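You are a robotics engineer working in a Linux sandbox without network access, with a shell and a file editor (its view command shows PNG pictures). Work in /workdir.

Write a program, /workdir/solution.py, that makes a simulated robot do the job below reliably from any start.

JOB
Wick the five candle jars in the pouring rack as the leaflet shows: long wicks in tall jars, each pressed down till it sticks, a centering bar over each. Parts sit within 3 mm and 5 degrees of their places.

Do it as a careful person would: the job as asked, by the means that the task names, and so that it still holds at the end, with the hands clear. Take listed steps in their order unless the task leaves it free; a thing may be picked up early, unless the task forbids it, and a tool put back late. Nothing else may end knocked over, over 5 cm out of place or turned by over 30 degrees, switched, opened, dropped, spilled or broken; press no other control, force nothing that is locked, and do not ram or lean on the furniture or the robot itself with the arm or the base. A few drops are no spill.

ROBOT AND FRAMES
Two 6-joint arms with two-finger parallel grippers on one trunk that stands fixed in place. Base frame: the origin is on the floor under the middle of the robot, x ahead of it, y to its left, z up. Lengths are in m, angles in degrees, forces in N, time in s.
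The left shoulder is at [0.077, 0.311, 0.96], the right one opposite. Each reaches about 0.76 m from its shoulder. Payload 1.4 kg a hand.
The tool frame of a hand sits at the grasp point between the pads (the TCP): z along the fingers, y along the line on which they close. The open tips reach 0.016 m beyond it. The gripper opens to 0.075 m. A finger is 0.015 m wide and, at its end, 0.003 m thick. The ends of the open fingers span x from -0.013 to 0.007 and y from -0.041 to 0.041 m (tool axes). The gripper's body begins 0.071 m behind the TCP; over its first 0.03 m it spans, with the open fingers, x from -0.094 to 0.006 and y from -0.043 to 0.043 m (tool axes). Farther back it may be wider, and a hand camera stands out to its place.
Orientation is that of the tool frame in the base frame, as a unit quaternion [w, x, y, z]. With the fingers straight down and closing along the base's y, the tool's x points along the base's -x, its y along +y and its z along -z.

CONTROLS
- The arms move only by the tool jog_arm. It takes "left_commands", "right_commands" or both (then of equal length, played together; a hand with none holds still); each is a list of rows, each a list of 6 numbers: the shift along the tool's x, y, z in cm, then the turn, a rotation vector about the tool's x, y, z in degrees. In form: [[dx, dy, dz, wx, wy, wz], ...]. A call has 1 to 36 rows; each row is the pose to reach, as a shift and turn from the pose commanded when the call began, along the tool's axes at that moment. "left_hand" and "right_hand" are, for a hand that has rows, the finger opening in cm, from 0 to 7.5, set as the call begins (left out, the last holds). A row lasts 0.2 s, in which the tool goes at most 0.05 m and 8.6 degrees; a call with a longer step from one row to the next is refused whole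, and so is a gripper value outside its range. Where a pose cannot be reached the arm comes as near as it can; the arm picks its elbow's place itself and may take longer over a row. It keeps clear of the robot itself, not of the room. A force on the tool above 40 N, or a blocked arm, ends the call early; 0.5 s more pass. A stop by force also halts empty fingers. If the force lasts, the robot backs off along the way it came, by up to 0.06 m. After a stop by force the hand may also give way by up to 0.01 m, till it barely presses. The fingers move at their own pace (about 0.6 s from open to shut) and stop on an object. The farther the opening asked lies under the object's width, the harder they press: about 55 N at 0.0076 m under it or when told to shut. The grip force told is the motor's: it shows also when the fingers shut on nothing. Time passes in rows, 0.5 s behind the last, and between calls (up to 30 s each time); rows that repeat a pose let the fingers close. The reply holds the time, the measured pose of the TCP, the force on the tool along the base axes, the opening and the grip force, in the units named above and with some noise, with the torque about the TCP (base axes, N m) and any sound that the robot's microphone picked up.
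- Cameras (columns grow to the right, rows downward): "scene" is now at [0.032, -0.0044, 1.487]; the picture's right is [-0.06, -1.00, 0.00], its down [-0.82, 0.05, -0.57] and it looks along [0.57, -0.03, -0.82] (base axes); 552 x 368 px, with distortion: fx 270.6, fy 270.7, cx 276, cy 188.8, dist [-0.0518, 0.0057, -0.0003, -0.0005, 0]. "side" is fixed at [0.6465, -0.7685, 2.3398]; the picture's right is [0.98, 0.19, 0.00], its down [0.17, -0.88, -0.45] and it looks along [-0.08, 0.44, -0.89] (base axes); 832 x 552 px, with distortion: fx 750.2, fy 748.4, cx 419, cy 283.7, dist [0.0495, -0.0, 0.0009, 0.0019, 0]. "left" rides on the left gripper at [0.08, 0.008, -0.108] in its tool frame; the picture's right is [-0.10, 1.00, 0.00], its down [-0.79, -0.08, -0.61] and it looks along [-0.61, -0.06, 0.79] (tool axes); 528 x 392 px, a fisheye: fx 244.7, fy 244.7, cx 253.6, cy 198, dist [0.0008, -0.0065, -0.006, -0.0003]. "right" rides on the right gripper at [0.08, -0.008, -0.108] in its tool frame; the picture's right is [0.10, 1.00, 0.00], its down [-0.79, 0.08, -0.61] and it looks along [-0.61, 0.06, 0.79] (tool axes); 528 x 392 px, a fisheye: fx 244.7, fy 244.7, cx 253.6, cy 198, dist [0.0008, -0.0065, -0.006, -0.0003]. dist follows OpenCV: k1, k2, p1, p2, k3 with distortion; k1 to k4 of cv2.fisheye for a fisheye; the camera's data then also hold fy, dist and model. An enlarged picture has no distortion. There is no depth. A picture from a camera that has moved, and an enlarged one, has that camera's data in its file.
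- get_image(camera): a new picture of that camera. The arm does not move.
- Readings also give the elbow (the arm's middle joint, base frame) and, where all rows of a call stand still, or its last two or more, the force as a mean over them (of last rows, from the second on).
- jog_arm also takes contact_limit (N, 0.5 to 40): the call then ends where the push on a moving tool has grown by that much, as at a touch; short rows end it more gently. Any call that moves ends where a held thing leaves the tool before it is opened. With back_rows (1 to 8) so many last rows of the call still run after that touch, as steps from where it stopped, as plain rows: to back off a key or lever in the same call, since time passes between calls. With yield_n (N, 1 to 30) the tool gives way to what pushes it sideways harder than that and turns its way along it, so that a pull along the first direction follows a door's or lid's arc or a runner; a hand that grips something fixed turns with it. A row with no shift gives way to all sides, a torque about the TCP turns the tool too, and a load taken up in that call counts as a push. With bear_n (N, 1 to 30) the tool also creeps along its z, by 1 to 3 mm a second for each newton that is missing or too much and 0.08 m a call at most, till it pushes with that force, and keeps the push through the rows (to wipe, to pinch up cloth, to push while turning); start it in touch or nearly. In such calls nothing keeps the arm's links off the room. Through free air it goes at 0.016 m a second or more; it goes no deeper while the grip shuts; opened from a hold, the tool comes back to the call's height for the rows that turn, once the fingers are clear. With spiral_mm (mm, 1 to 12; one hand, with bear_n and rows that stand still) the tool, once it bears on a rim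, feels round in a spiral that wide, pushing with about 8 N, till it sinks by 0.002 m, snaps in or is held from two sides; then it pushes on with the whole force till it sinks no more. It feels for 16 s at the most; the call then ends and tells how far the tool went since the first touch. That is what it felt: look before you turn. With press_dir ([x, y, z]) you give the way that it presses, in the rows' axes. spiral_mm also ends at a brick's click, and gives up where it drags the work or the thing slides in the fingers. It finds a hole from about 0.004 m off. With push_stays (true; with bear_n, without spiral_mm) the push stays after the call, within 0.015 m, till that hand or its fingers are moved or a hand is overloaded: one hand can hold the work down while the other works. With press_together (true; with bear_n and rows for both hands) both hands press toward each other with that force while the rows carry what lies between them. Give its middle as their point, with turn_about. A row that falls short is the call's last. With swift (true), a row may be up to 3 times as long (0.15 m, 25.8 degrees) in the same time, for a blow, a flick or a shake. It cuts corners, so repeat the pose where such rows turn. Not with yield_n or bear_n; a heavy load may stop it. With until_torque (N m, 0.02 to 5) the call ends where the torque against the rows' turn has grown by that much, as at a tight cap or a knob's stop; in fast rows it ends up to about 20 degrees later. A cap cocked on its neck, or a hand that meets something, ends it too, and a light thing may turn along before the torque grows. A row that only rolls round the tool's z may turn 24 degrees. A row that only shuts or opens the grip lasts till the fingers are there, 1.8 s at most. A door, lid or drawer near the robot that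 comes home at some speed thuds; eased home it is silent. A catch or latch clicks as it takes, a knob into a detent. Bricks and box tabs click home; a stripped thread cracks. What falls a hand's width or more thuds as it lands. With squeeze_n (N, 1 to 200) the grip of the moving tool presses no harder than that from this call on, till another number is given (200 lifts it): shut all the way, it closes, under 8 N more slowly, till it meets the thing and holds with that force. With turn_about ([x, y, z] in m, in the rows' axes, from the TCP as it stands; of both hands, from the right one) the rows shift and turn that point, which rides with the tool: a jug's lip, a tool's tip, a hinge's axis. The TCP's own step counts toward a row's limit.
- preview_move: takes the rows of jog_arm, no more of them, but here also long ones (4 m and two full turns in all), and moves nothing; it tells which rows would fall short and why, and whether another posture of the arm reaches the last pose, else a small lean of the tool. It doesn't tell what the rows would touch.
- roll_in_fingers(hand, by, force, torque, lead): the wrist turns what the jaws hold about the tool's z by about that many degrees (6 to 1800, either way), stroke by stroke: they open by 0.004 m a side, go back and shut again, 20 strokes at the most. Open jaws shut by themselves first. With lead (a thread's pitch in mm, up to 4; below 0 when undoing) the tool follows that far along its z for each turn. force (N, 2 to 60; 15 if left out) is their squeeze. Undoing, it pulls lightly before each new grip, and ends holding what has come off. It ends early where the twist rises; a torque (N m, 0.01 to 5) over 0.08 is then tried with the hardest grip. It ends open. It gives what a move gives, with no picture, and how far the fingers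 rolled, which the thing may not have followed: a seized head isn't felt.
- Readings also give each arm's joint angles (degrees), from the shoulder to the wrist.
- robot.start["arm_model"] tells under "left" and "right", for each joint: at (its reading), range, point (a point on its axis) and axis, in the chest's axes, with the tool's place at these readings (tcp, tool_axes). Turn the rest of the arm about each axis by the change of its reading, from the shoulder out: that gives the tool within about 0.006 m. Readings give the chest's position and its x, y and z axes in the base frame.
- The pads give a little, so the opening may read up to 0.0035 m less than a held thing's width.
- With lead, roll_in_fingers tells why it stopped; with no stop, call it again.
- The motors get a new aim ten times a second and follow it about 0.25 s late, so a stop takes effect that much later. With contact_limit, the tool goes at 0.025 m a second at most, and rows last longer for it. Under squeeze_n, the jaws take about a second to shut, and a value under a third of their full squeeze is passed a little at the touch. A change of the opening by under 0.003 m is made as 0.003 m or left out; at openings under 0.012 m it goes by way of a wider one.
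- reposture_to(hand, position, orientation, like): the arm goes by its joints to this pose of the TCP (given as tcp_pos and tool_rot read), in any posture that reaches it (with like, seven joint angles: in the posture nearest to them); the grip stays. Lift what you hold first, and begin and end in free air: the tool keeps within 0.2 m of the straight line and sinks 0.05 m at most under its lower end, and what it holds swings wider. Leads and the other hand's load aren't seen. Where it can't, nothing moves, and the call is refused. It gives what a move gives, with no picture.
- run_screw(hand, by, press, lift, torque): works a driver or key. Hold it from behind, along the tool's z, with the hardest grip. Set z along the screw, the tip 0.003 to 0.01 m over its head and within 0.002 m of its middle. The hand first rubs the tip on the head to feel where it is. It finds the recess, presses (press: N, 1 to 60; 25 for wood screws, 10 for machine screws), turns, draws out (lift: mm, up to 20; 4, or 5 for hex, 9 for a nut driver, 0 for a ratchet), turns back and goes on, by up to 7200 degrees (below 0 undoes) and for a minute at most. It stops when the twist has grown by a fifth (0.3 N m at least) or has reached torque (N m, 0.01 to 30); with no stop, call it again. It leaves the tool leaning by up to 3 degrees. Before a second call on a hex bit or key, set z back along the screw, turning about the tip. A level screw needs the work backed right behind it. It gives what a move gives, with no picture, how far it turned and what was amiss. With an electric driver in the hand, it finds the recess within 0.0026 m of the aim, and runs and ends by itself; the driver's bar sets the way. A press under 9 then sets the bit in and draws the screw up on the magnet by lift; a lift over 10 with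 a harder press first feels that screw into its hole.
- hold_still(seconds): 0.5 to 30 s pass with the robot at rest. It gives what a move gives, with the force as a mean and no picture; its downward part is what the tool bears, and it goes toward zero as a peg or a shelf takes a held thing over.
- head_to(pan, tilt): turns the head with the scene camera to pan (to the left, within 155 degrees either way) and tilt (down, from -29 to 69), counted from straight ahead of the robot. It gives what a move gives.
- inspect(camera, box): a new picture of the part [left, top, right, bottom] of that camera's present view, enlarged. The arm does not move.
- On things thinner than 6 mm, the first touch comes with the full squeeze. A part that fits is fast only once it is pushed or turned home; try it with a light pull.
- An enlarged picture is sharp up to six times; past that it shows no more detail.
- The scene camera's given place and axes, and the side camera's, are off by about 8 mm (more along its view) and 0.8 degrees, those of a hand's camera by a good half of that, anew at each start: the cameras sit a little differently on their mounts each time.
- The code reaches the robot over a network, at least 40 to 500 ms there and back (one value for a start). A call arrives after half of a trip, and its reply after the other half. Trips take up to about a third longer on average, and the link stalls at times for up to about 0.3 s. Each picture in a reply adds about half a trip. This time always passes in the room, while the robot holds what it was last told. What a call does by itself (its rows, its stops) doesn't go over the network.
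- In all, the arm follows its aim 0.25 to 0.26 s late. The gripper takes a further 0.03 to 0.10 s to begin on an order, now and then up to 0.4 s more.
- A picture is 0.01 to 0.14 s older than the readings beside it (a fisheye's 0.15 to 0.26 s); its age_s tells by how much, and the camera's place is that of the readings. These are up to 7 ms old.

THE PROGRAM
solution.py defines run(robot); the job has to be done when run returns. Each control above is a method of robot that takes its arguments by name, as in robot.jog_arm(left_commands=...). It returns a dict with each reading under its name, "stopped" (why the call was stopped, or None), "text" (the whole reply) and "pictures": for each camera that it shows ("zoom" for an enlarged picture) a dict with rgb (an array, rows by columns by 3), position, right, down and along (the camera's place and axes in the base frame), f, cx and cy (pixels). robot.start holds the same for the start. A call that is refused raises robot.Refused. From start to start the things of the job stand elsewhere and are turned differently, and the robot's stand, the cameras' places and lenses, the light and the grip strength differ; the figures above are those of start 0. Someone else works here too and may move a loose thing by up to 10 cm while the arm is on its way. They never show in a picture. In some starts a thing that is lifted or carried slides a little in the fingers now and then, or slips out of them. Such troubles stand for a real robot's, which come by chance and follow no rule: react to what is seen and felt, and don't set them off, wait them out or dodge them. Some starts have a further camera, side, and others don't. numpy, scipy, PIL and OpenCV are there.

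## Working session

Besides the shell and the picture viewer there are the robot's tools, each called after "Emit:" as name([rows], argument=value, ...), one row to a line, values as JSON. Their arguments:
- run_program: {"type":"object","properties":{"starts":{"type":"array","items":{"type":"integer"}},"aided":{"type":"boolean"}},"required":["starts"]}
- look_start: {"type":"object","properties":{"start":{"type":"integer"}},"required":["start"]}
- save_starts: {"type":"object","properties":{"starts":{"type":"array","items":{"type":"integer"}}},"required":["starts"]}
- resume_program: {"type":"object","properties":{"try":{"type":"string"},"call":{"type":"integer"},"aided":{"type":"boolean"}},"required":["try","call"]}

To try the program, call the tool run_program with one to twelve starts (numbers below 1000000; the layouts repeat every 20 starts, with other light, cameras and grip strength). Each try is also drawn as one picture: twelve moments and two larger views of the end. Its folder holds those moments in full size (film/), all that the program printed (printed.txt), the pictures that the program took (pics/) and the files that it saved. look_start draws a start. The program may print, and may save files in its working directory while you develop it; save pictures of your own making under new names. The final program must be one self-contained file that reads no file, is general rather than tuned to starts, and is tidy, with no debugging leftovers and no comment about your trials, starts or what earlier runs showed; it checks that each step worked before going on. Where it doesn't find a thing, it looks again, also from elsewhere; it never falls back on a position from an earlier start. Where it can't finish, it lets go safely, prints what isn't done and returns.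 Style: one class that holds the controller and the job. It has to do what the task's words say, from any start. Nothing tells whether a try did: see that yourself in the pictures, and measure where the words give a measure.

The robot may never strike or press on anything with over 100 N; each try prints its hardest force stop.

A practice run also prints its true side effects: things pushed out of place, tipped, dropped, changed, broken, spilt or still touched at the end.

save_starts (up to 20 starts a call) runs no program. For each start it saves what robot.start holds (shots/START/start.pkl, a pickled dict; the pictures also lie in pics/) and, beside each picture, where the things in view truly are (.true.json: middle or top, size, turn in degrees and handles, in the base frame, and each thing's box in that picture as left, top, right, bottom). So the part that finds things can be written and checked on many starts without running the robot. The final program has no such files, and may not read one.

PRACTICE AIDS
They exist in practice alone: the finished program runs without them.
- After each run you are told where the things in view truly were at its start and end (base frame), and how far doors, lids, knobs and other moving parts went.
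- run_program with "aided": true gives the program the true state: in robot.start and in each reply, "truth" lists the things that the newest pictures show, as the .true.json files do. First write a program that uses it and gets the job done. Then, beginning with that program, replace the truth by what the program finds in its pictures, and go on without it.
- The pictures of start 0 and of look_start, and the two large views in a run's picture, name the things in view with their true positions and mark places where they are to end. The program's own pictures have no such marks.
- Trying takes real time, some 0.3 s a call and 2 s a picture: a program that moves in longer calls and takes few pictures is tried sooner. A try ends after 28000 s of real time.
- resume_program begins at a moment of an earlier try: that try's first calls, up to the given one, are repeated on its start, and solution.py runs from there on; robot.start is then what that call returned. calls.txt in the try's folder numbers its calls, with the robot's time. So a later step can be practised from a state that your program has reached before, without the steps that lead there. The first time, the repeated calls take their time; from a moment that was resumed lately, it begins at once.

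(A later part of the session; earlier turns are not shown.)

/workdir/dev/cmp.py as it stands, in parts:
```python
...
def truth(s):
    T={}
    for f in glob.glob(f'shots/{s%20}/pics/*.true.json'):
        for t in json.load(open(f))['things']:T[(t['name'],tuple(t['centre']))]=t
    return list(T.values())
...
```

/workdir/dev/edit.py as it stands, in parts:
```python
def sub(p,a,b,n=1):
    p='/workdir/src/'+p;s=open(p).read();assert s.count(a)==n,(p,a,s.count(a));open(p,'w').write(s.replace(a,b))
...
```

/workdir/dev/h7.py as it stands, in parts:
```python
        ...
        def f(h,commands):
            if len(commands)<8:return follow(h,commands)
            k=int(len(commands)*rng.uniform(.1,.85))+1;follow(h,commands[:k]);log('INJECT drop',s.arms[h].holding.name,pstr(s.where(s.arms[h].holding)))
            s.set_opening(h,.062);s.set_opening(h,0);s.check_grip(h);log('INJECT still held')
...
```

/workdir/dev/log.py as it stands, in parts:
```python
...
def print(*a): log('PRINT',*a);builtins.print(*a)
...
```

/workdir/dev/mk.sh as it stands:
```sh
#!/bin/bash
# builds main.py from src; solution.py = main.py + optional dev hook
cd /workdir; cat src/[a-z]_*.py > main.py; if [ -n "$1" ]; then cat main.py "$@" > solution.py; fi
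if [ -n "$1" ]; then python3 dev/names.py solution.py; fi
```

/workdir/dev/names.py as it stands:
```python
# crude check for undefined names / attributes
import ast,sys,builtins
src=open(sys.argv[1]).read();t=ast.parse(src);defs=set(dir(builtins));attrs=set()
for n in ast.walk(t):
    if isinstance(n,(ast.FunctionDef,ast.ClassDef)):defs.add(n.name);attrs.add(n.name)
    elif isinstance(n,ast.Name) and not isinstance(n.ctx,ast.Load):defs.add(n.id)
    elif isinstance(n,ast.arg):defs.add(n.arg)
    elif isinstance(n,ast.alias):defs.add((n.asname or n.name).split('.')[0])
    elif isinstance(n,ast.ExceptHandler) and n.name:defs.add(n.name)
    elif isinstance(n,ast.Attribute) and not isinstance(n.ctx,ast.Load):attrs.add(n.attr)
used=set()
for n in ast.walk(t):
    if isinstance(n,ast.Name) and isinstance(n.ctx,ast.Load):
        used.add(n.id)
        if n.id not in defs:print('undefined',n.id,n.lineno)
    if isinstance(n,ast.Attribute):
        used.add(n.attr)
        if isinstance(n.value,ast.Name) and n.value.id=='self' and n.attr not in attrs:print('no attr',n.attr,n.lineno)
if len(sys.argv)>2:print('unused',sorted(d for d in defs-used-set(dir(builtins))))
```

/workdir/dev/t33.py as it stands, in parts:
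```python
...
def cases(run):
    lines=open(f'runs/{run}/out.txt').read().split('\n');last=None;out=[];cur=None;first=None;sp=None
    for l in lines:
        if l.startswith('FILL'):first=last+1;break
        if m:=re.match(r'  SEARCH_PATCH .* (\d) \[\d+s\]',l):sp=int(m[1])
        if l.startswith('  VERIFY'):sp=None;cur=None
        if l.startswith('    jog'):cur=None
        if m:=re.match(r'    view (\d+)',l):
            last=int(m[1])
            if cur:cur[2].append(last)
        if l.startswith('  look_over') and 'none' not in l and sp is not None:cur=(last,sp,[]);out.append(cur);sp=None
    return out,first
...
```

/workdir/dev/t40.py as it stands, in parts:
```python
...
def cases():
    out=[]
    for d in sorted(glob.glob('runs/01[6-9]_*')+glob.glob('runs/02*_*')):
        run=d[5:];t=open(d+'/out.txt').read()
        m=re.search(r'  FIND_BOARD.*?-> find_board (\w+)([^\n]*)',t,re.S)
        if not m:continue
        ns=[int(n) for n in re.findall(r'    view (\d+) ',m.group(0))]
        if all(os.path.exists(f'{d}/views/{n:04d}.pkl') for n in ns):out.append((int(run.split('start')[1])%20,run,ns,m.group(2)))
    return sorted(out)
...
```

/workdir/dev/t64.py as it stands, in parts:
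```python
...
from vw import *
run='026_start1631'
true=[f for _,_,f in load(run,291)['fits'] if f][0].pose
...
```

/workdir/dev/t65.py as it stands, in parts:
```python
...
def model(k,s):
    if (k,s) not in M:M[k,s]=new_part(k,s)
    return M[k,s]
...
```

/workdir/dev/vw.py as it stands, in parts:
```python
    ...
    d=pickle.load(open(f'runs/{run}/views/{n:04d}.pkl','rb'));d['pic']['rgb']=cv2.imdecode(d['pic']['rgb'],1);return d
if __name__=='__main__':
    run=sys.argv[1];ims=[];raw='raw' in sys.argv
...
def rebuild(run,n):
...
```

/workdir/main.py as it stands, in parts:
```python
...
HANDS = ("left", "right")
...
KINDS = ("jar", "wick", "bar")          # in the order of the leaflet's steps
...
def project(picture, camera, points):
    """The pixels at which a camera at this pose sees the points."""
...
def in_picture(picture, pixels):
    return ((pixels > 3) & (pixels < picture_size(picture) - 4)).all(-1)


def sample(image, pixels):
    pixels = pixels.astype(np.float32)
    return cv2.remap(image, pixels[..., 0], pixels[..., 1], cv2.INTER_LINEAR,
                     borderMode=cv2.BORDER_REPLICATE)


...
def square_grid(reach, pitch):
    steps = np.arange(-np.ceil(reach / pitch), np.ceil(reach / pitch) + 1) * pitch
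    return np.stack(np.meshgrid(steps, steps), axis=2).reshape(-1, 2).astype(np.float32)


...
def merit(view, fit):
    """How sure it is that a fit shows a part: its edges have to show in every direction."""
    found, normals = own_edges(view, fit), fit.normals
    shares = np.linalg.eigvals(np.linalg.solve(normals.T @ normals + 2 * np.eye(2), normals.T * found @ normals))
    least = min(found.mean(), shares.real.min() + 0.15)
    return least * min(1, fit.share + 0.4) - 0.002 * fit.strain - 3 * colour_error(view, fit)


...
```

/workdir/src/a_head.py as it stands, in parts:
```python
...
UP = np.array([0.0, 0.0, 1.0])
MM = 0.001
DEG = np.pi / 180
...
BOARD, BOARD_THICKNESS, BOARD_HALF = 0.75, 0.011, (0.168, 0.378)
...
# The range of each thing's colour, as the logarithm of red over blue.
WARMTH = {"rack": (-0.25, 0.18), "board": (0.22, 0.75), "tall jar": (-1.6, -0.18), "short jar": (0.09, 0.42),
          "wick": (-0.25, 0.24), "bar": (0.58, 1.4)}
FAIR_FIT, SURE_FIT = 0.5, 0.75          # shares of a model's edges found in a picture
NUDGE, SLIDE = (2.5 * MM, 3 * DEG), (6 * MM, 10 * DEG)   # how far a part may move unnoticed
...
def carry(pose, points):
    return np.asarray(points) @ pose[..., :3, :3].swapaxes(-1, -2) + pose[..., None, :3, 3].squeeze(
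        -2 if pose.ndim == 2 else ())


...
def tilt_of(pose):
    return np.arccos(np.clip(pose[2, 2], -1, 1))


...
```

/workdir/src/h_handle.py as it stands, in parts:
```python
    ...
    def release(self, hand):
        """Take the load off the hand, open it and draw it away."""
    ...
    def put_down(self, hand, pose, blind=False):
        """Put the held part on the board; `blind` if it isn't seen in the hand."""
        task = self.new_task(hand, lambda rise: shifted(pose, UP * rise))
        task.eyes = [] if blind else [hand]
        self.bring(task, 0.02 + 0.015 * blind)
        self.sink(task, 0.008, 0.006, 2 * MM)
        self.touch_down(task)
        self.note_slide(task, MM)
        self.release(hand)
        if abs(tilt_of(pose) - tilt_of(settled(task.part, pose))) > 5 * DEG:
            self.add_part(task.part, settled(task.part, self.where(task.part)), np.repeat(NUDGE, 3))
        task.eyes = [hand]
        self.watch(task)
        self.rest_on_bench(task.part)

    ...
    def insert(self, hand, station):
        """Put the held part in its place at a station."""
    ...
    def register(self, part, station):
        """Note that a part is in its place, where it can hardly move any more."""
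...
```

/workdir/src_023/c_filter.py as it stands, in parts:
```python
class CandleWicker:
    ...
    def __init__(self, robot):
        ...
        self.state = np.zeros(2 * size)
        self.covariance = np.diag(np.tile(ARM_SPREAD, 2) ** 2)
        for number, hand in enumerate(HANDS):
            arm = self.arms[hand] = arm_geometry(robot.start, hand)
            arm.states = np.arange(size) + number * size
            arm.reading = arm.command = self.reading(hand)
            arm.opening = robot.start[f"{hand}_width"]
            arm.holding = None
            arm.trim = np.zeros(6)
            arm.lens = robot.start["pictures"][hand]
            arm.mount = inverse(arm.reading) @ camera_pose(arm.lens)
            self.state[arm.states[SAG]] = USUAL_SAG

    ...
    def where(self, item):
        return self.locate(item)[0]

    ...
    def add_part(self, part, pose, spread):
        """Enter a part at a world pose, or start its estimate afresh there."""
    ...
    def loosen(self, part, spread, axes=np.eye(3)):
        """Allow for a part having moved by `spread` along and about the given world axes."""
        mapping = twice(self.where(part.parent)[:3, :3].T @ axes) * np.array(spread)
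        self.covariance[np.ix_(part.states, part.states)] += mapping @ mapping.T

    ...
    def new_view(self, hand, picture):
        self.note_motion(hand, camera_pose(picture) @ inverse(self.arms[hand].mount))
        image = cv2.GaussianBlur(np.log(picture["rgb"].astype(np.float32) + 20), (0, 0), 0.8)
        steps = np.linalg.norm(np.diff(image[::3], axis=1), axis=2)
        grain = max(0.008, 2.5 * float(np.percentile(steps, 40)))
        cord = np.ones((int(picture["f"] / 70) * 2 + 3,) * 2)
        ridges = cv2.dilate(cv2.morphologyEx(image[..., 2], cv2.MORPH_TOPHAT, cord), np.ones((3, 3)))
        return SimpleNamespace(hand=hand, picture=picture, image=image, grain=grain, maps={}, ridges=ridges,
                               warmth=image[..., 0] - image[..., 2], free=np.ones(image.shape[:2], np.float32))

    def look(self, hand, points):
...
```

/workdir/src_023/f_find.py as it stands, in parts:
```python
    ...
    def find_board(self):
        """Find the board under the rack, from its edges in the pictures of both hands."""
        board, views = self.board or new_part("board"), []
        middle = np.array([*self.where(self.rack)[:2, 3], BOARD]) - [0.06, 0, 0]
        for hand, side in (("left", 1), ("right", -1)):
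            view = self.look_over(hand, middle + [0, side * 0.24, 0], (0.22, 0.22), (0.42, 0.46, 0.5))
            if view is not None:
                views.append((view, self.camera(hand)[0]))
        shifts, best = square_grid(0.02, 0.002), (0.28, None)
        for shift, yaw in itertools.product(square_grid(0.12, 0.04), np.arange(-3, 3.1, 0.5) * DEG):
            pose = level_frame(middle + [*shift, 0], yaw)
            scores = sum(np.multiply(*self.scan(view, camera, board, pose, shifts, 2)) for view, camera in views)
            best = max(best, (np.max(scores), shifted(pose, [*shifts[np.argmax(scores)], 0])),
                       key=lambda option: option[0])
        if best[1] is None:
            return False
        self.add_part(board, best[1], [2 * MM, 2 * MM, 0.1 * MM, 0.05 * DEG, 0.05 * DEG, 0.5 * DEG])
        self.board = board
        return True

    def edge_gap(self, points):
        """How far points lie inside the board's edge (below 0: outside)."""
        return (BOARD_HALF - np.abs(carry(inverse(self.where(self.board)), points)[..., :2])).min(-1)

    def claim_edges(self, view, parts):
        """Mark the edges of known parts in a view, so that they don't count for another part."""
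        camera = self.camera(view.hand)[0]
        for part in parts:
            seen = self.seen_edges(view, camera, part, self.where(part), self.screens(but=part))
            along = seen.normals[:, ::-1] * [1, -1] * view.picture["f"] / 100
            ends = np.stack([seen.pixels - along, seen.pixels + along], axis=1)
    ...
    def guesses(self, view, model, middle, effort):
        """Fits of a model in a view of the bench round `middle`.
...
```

```bash
cd /workdir; export OMP_NUM_THREADS=1; cp -r src src_026; python - <<'E'
import sys;sys.path.insert(0,'dev')
from edit import *
sub('a_head.py','''"short jar": (0.09, 0.42),
          "wick": (-0.25, 0.24), "bar": (0.58, 1.4)}
''','''"short jar": (0.07, 0.42),
          "wick": (-0.25, 0.24), "bar": (0.58, 1.4)}
BOARD_WARMTH = 0.34                     # in a camera without a colour cast
''')
sub('c_filter.py','''            arm.trim = np.zeros(6)
''','''            arm.trim = np.zeros(6)
            arm.cast = 0.0
''')
sub('c_filter.py','''        return SimpleNamespace(hand=hand, picture=picture, image=image, grain=grain, maps={}, ridges=ridges,
                               warmth=image[..., 0] - image[..., 2], free=np.ones(image.shape[:2], np.float32))
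''','''        warmth = image[..., 0] - image[..., 2] - self.arms[hand].cast
        return SimpleNamespace(hand=hand, picture=picture, image=image, grain=grain, maps={}, ridges=ridges,
                               warmth=warmth, free=np.ones(image.shape[:2], np.float32))
''')
sub('f_find.py','''        self.board = board
        return True
''','''        self.board = board
        for view, camera in views:
            self.learn_cast(view, camera)
        return True

    def learn_cast(self, view, camera):
        """Find a camera's colour cast from a view of the board."""
        spots = np.pad(square_grid(0.9, 0.1) * BOARD_HALF, ((0, 0), (0, 1)))
        pixels = project(view.picture, camera, carry(self.where(self.board), spots))
        pixels = pixels[in_picture(view.picture, pixels)]
        if len(pixels) > 40:
            self.arms[view.hand].cast += float(np.median(sample(view.warmth, pixels[None]))) - BOARD_WARMTH
''')
sub('h_handle.py','''        self.release(hand)
        self.loosen(self.rack, [0.3 * MM, 0.3 * MM, 0, 0, 0, 0.1 * DEG])
''','''        self.release(hand)
        if kind == "wick":      # it sticks, which tells more of its place than a picture of its cord does
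            self.loosen(part, np.repeat(NUDGE, 3))
            self.register(part, station)
        self.loosen(self.rack, [0.3 * MM, 0.3 * MM, 0, 0, 0, 0.1 * DEG])
''')
E
bash dev/mk.sh; cat > dev/t67.py <<'E'
import sys,re;sys.path[:0]=['dev','.']
from vw import *
def casts(run):
    L=open(f'runs/{run}/out.txt').read().split('\n');i=[k for k,l in enumerate(L) if l.startswith('  FIND_BOARD')][-1];j=[k for k,l in enumerate(L) if l.startswith('  -> find_board True')][-1]
    ns=[int(l.split()[1]) for l in L[i:j] if l.startswith('    view')]
    w2,_,_=rebuild(run,ns[-1]+1);out={}
    for n in ns:
        w,v,d=rebuild(run,n);w.board=copy.copy(w2.board);w.add_part(w.board,w2.where(w2.board),[0]*6) if False else None
        cam=w.camera(v.hand)[0];w2.arms[v.hand].cast=0.;w2.learn_cast(v,cam);out[v.hand]=w2.arms[v.hand].cast
    return out
def view(run,n,c):
    w,v,d=rebuild(run,n);v.warmth=v.warmth-c[v.hand];return w,v,d
if __name__=='__main__':
  for r in('026_start1631','021_start943','021_start964','020_start663','026_start1541','026_start1587'):
    try:print(r,casts(r))
    except Exception as e:print(r,repr(e))
  run='026_start1631';c=casts(run)
  for n,mid,eff in [(69,(390.1,324.6),1),(74,(485,355.5),1),(88,(390.1,324.6),1),(89,(485,355.5),1),(101,(390.1,324.6),2),(105,(485,355.5),2),(185,(485,355.5),1),(197,(485,355.5),1),(216,(485,355.5),2),(280,(485,355.5),1)]:
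    w,v,d=view(run,n,c);model=w.models['jar'][0]
    w.claim_edges(v,w.parts)
    fits=w.guesses(v,model,np.array([*mid,750])*MM,eff)
    fits.sort(key=lambda f:-merit(v,f))
    print(n,[(np.round(carry(f.pose,UP*model.height/2)*1e3).astype(int).tolist(),round(np.degrees(tilt_of(f.pose))),round(float(merit(v,f)),2)) for f in fits[:4]])
E
ls -d runs/*start943 runs/*start964 runs/*start663; timeout 550 python -u dev/t67.py
```

```text
runs/020_start663
runs/021_start943
runs/021_start964
026_start1631 {'left': -0.07698318004608157, 'right': -0.05515274047851565}
021_start943 {'left': -0.17586725592613223, 'right': -0.059476610422134424}
021_start964 {'left': 0.015230867862701392, 'right': 0.1436611449718475}
020_start663 {'left': -0.1250283980369568, 'right': -0.06244757413864138}
026_start1541 {'left': -0.006166692972183252, 'right': -0.14671444535255435}
026_start1587 {'left': 0.07021120548248289, 'right': -0.06357991337776187}
69 [([450, 330, 775], 91, 0.85), ([450, 331, 775], 179, 0.53), ([331, 380, 778], 94, 0.49), ([448, 331, 776], 1, 0.42)]
74 [([450, 328, 776], 90, 0.69), ([459, 260, 773], 91, 0.35), ([450, 318, 774], 179, 0.29), ([450, 344, 775], 92, 0.26)]
88 [([453, 321, 775], 90, 0.32), ([450, 322, 774], 179, 0.31), ([537, 455, 773], 32, 0.29), ([451, 340, 772], 179, 0.28)]
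89 [([451, 329, 775], 90, 0.75), ([449, 385, 773], 44, 0.38), ([378, 400, 780], 89, 0.33), ([451, 330, 774], 179, 0.31)]
101 [([450, 331, 777], 89, 0.78), ([452, 335, 784], 167, 0.51), ([430, 278, 769], 88, 0.41), ([437, 382, 752], 81, 0.39)]
105 [([450, 330, 776], 90, 0.8), ([523, 481, 776], 91, 0.54), ([620, 480, 805], 33, 0.54), ([595, 480, 820], 89, 0.5)]
185 [([450, 330, 775], 90, 0.73), ([573, 375, 762], 177, 0.31), ([450, 333, 774], 1, 0.25), ([515, 320, 781], 5, 0.24)]
197 [([450, 330, 775], 90, 0.84), ([470, 384, 775], 166, 0.41), ([375, 384, 780], 87, 0.39), ([358, 384, 775], 87, 0.38)]
216 [([451, 329, 775], 90, 0.84), ([463, 327, 758], 166, 0.45), ([557, 495, 787], 96, 0.39), ([454, 347, 789], 20, 0.34)]
280 [([450, 330, 776], 90, 0.72), ([450, 330, 775], 90, 0.64), ([451, 321, 775], 177, 0.34), ([376, 351, 773], 180, 0.2)]
```

```bash
cd /workdir; export OMP_NUM_THREADS=1; cat > dev/t68.py <<'E'
import sys,re;sys.path[:0]=['dev','.']
from t67 import *
for run in sys.argv[1:]:
    c=casts(run);L=open(f'runs/{run}/out.txt').read().split('\n')
    end=[k for k,l in enumerate(L) if l.startswith('FILL')][0]
    ns=[];
    for k,l in enumerate(L[:end]):
        if l.startswith('  SEARCH_PATCH'):
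            ns.append(next(int(x.split()[1]) for x in L[k:] if x.startswith('    view')))
    last=next(int(x.split()[1]) for x in L[end:] if x.startswith('    view'))
    wl,_,_=rebuild(run,last);truth=[(p.kind,carry(wl.where(p),UP*p.height/2)) for p in wl.parts if p.kind in KINDS]
    res={0:[[],[]],1:[[],[]]}
    for n in ns[:8]:
        for use in (0,1):
            w,v,d=view(run,n,c if use else {h:0 for h in HANDS})
            if d['note'] is None or abs(c[v.hand])<0.08:continue
            w.parts=[p for p in w.parts if p.kind not in KINDS];w.claim_edges(v,w.parts)
            got={};bad=[]
            for model in sum(w.models.values(),[]):
                for f in w.guesses(v,model,d['note'],0):
                    m=merit(v,f);mid=carry(f.pose,UP*model.height/2)
                    near=[i for i,(k,p) in enumerate(truth) if np.linalg.norm((p-mid)[:2])<0.03]
                    same=[i for i in near if truth[i][0]==model.kind]
                    if same:got[same[0]]=max(got.get(same[0],0),m)
                    elif not near and m>(0.34 if model.kind=='jar' else 0.42):bad.append((model.name,round(float(m),2)))
            res[use][0]+=[(n,truth[i][0][0],round(float(m),2)) for i,m in sorted(got.items())];res[use][1]+=bad
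    print(run,{k:round(x,2) for k,x in c.items()})
    for use in (0,1):print('  ',use,'true',' '.join(f'{k}{m}' for n,k,m in res[use][0]),'\n      false',res[use][1],flush=True)
E
timeout 570 python -u dev/t68.py 021_start943 021_start964 026_start1541 > /tmp/o1 2>&1 & timeout 570 python -u dev/t68.py 020_start663 023_start1365 020_start684 >/tmp/o2 2>&1; wait; cat /tmp/o1 /tmp/o2
```

```text
021_start943 {'left': -0.18, 'right': -0.06}
   0 true w0.68 w0.55 w0.71 w0.68 j0.47 j0.45 j0.52 j0.69 j0.51 j0.54 j0.43 j0.47 
      false [('tall jar', 0.35), ('tall jar', 0.35), ('tall jar', 0.34), ('short wick', 0.52), ('tall wick', 0.49), ('tall wick', 0.54), ('tall jar', 0.34), ('tall jar', 0.36)]
   1 true w0.69 w0.54 w0.71 w0.68 j0.59 j0.45 j0.55 j0.7 j0.51 j0.77 j0.44 j0.5 
      false [('short jar', 0.41), ('short jar', 0.39), ('short wick', 0.44), ('tall wick', 0.5), ('tall wick', 0.6), ('short jar', 0.37), ('short jar', 0.34)]
021_start964 {'left': 0.02, 'right': 0.14}
   0 true b0.72 b0.61 b0.63 b0.57 b0.7 b0.67 b0.74 b0.59 b0.72 b0.63 w0.7 w0.7 w0.64 b0.47 
      false [('short jar', 0.41), ('short jar', 0.35), ('short jar', 0.38), ('bar', 0.44), ('short jar', 0.35), ('tall jar', 0.45)]
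   1 true b0.74 b0.61 b0.64 b0.56 b0.7 b0.73 b0.76 b0.59 b0.72 b0.61 w0.7 w0.71 w0.63 b0.47 
      false [('short jar', 0.39), ('short jar', 0.41), ('short jar', 0.38), ('bar', 0.43), ('tall jar', 0.48)]
026_start1541 {'left': -0.01, 'right': -0.15}
   0 true b0.78 b0.75 b0.64 b0.79 b0.75 b0.69 b0.74 b0.66 b0.66 b0.61 w0.75 w0.78 w0.77 b0.68 
      false [('short jar', 0.38), ('short jar', 0.35), ('short jar', 0.34), ('short jar', 0.39), ('short jar', 0.38), ('bar', 0.46), ('tall jar', 0.36), ('tall jar', 0.39), ('tall jar', 0.59), ('tall wick', 0.51)]
   1 true b0.77 b0.75 b0.7 b0.8 b0.75 b0.69 b0.75 b0.61 b0.66 b0.61 w0.78 w0.78 w0.77 b0.69 
      false [('short jar', 0.38), ('short jar', 0.36), ('short jar', 0.35), ('short jar', 0.36), ('bar', 0.46), ('short jar', 0.35), ('short jar', 0.37), ('tall jar', 0.35), ('tall jar', 0.39), ('short wick', 0.52), ('short jar', 0.39), ('short jar', 0.38), ('short jar', 0.42), ('short jar', 0.38)]
020_start663 {'left': -0.13, 'right': -0.06}
   0 true w0.73 w0.71 w0.78 w0.74 j0.68 j0.59 j0.76 j0.73 j0.8 j0.55 j0.52 j0.58 
      false [('short jar', 0.4), ('tall jar', 0.45), ('short wick', 0.46), ('tall wick', 0.47), ('short jar', 0.41), ('tall jar', 0.43), ('short wick', 0.45), ('tall wick', 0.44), ('tall wick', 0.49), ('short jar', 0.37), ('short jar', 0.36)]
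   1 true w0.75 w0.71 w0.77 w0.73 j0.67 j0.59 j0.79 j0.73 j0.8 j0.53 j0.53 j0.59 
      false [('short jar', 0.38), ('short jar', 0.43), ('short jar', 0.47), ('short jar', 0.47), ('tall jar', 0.43), ('short jar', 0.41), ('short jar', 0.43), ('tall jar', 0.41), ('short jar', 0.36), ('short jar', 0.35)]
023_start1365 {'left': 0.15, 'right': -0.05}
   0 true w0.75 w0.68 w0.67 w0.69 j0.53 j0.66 j0.75 j0.57 j0.58 j0.47 j0.42 j0.6 
      false [('short jar', 0.35), ('short jar', 0.45), ('short jar', 0.36), ('short jar', 0.44), ('short jar', 0.34), ('tall wick', 0.44)]
   1 true w0.73 w0.66 w0.68 w0.7 j0.52 j0.69 j0.72 j0.58 j0.58 j0.47 j0.42 j0.62 
      false [('short jar', 0.36), ('short jar', 0.38), ('short jar', 0.42), ('short jar', 0.41), ('short jar', 0.34), ('short wick', 0.47), ('tall wick', 0.51), ('tall jar', 0.35)]
020_start684 {'left': 0.11, 'right': -0.07}
   0 true w0.4 w0.52 b0.54 w0.67 w0.48 j0.51 j0.25 j0.77 j0.78 j0.68 j0.48 j0.48 
      false [('short jar', 0.35), ('short jar', 0.36), ('short jar', 0.4), ('short jar', 0.43), ('short jar', 0.38), ('short jar', 0.45), ('short jar', 0.35), ('short jar', 0.35), ('tall jar', 0.34)]
   1 true w0.4 w0.4 w0.54 b0.56 w0.67 w0.48 j0.52 j0.31 j0.83 j0.79 j0.67 j0.49 j0.49 
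      false [('short jar', 0.36), ('tall jar', 0.38), ('tall jar', 0.34)]
```

```bash
cd /workdir; bash dev/mk.sh; cp main.py solution.py; python3 dev/names.py solution.py; awk 'length>120{print FILENAME": "FNR": "length}' solution.py; python - <<'E'
import ast,re
s=open('/workdir/solution.py').read();t=ast.parse(s)
names=[n.name for n in ast.walk(t) if isinstance(n,(ast.FunctionDef,ast.ClassDef))]
for n in t.body:
    if isinstance(n,ast.Assign):names+=[x.id for tg in n.targets for x in ast.walk(tg) if isinstance(x,ast.Name)]
    if isinstance(n,(ast.Import,ast.ImportFrom)):names+=[(a.asname or a.name) for a in n.names]
print('unused',[n for n in names if len(re.findall(r'\b'+n+r'\b',s))<2])
print([w for w in ('open(','pickle','truth','trial run','start 0','debug','TODO') if w in s])
E
sed -n 1,110p solution.py; diff <(cat src_026/[a-z]_*.py) solution.py
```

```text
unused ['run', '__init__']
['truth']
"""Wick five candle jars in the pouring rack: jars, then wicks, then centering bars.

One Kalman filter holds the reading errors of both arms, the mounts of the hand
cameras and the pose of every part. It is fed by fitting edge models of the parts
to enlarged hand-camera pictures. The filter's world frame is the base frame,
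shifted so that the top of the work board lies exactly at z = BOARD.
"""
import copy
import itertools
import time
from collections import Counter
from types import SimpleNamespace

import cv2
import numpy as np
from scipy.ndimage import gaussian_filter1d
from scipy.spatial import ConvexHull, cKDTree
from scipy.spatial.transform import Rotation

HANDS = ("left", "right")
OTHER = {"left": "right", "right": "left"}
JOINTS = [0, 1, 3, 4, 5, 6]             # the six joints among the seven readings
UP = np.array([0.0, 0.0, 1.0])
MM = 0.001
DEG = np.pi / 180

# Sizes (m). Each part's origin is the middle of its foot (the board's, of its top), z up.
BOARD, BOARD_THICKNESS, BOARD_HALF = 0.75, 0.011, (0.168, 0.378)
TABLE = BOARD - BOARD_THICKNESS
RACK_HALF = (0.195, 0.039)
RACK_PLATE, RACK_PITCH, RING_TOP = 0.008, 0.078, 0.02
RING_OUTER, RING_MOUTH, RING_INNER, RING_INNER_TOP = 0.0329, 0.0274, 0.0255, 0.018
JAR_RADIUS, JAR_WALL, JAR_FLOOR = 0.025, 0.0031, 0.009
RING_BEVEL, LIP_BEVEL, BASE_BEVEL, TIP_BEVEL = 0.0007, 0.0013, 0.002, 0.0008
RECESS_MOUTH, RECESS_RADIUS, RECESS_FLOOR = 0.0124, 0.0094, 0.006       # takes the wick's tab
JAR_HEIGHT = {"short": 0.048, "tall": 0.066}
JAR_WEIGHT = {"short": 1.0, "tall": 1.2}                                # N
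WICK_HEIGHT = {"short": 0.074, "tall": 0.092}
WICK_RADIUS, TAB_RADIUS, TAB_THICKNESS = 0.0015, 0.009, 0.001
COLLAR_RADIUS, COLLAR_FOOT, COLLAR_TOP = 0.0026, 0.003, 0.006
BAR_HALF = (0.033, 0.008)
BAR_UNDERSIDE, BAR_TOP, BAR_HOLE, BAR_BEVEL = 0.005, 0.013, 0.00225, 0.00015
FOOT_INNER, FOOT_CHAMFER = 0.0259, 0.0014
KINDS = ("jar", "wick", "bar")          # in the order of the leaflet's steps
LEAFLET_ORDER = ("short", "tall", "short", "tall", "short")     # of the jars along the rack
ROLLS = {"jar": (0, 90, 180), "wick": (0, 95), "bar": (0, 90, 180)}     # tilts (degrees) at which they rest
EARLY_RELEASE = {"jar": (0,), "wick": (0, 10), "bar": (0, 15)}       # tilts from which they tip into these
STATION_ORDER = (0, 2, 4, 1, 3)         # low jars first: that leaves the hand most room
STAND_FRONT, STAND_TOP, SHOULDER_RADIUS = 0.16, 0.862, 0.06     # the robot's own body

# The range of each thing's colour, as the logarithm of red over blue.
WARMTH = {"rack": (-0.25, 0.18), "board": (0.22, 0.75), "tall jar": (-1.6, -0.18), "short jar": (0.07, 0.42),
          "wick": (-0.25, 0.24), "bar": (0.58, 1.4)}
BOARD_WARMTH = 0.34                     # in a camera without a colour cast
FAIR_FIT, SURE_FIT = 0.5, 0.75          # shares of a model's edges found in a picture
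NUDGE, SLIDE = (2.5 * MM, 3 * DEG), (6 * MM, 10 * DEG)   # how far a part may move unnoticed
LENS_FIELD = np.array([205, 185])       # pixels about a hand camera's axis that are worth enlarging
OPEN_BY = 0.014                         # the open fingers' room around a part
PICK_RISE = 0.045                       # how far above a grip the hand waits and looks
LEAST_BEND = 18 * DEG                   # of an elbow
PRESS_FORCES = (5, 10, 14, 17, 20, 23, 26, 29)      # N, raised till a wick sticks
GIVE = 0.33 * MM                        # per N: how far a pressing hand bends beyond what its motors tell
SNAP, POP = "snap", "pop"               # the sounds of a wick that sticks, and of one that comes off
# How a part is lowered into the mouth of its seat: how far, in what steps, and how exactly.
ENTRY = {"jar": (MM, 3 * MM, 0.8 * MM), "wick": (3 * MM, 4 * MM, 1.2 * MM), "bar": (5 * MM, 1.5 * MM, 0.6 * MM)}
PATIENCE = 7                            # failed tries at one step of the job
STOP_COST = 2.5                         # of putting a part down on the way

# A finger in the tool frame, its pad at y = 0: the edges that its hand's camera sees, and
# sections (z, x of its back, thickness) from the tip to the root.
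FINGER_OUTER_EDGE = np.array([(5.44, 2.83, 15), (5.71, 7.69, -13.3), (5.73, 22.55, -49)]) * MM
FINGER_BACK_EDGE = np.array([(-17.85, 0.06, 0), (-45.1, 1.88, -30)]) * MM
FINGER_TIP_EDGE = np.array([(4.25, 0.6, 16), (4.25, 1.4, 16)]) * MM
FINGER_SECTIONS = np.array([(16.3, -4, 3), (-13.3, -31, 8), (-34, -51, 17), (-49, -88, 23),
                            (-73, -94, 24)]) * MM

# An arm's share of the filter's state, and how well each entry is known at first.
OFFSET, SAG, BASE, TIP, MOUNT, PLAY = (slice(0, 6), slice(6, 10), slice(10, 16),
                                       slice(16, 19), slice(19, 25), slice(25, 31))
PLAY_SPREAD = np.array([0.5 * MM] * 3 + [0.1 * DEG] * 3)
ARM_SPREAD = np.r_[np.array([1, 1.2, 1.2, 3, 2.5, 3]) * DEG, np.array([0.8, 1.0, 1.6, 2]) * DEG,
                   [12 * MM] * 3, [0.3 * DEG] * 3, [0.6 * MM] * 3,
                   [4.5 * MM] * 3, [0.5 * DEG] * 3, PLAY_SPREAD]
STIFFNESS = np.array([80, 80, 80, 12, 10, 10])          # of the joints, N m per radian
USUAL_SAG = np.array([2.3, -2.0, 5.5, 6.5]) * DEG       # per metre of lever


# ---------------------------------------------------------------- geometry

def unit(v):
    return v / np.maximum(np.linalg.norm(v, axis=-1, keepdims=True), 1e-12)


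def turn(vector):
    """The rotation matrix of a rotation vector."""
    return cv2.Rodrigues(np.asarray(vector, float))[0]


def frame(position=(0, 0, 0), rotation=None):
    pose = np.eye(4)
    pose[:3, 3] = position
    if rotation is not None:
        pose[:3, :3] = rotation
    return pose


def inverse(pose):
    return frame(-pose[:3, :3].T @ pose[:3, 3], pose[:3, :3].T)


52c52
< WARMTH = {"rack": (-0.25, 0.18), "board": (0.22, 0.75), "tall jar": (-1.6, -0.18), "short jar": (0.09, 0.42),
---
> WARMTH = {"rack": (-0.25, 0.18), "board": (0.22, 0.75), "tall jar": (-1.6, -0.18), "short jar": (0.07, 0.42),
53a54
> BOARD_WARMTH = 0.34                     # in a camera without a colour cast
771a773
>             arm.cast = 0.0
904a907
>         warmth = image[..., 0] - image[..., 2] - self.arms[hand].cast
906c909
<                                warmth=image[..., 0] - image[..., 2], free=np.ones(image.shape[:2], np.float32))
---
>                                warmth=warmth, free=np.ones(image.shape[:2], np.float32))
1559a1563,1564
>         for view, camera in views:
>             self.learn_cast(view, camera)
1561a1567,1574
>     def learn_cast(self, view, camera):
>         """Find a camera's colour cast from a view of the board."""
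>         spots = np.pad(square_grid(0.9, 0.1) * BOARD_HALF, ((0, 0), (0, 1)))
>         pixels = project(view.picture, camera, carry(self.where(self.board), spots))
>         pixels = pixels[in_picture(view.picture, pixels)]
>         if len(pixels) > 40:
>             self.arms[view.hand].cast += float(np.median(sample(view.warmth, pixels[None]))) - BOARD_WARMTH
> 
2217a2231,2233
>         if kind == "wick":      # it sticks, which tells more of its place than a picture of its cord does
>             self.loosen(part, np.repeat(NUDGE, 3))
>             self.register(part, station)
```

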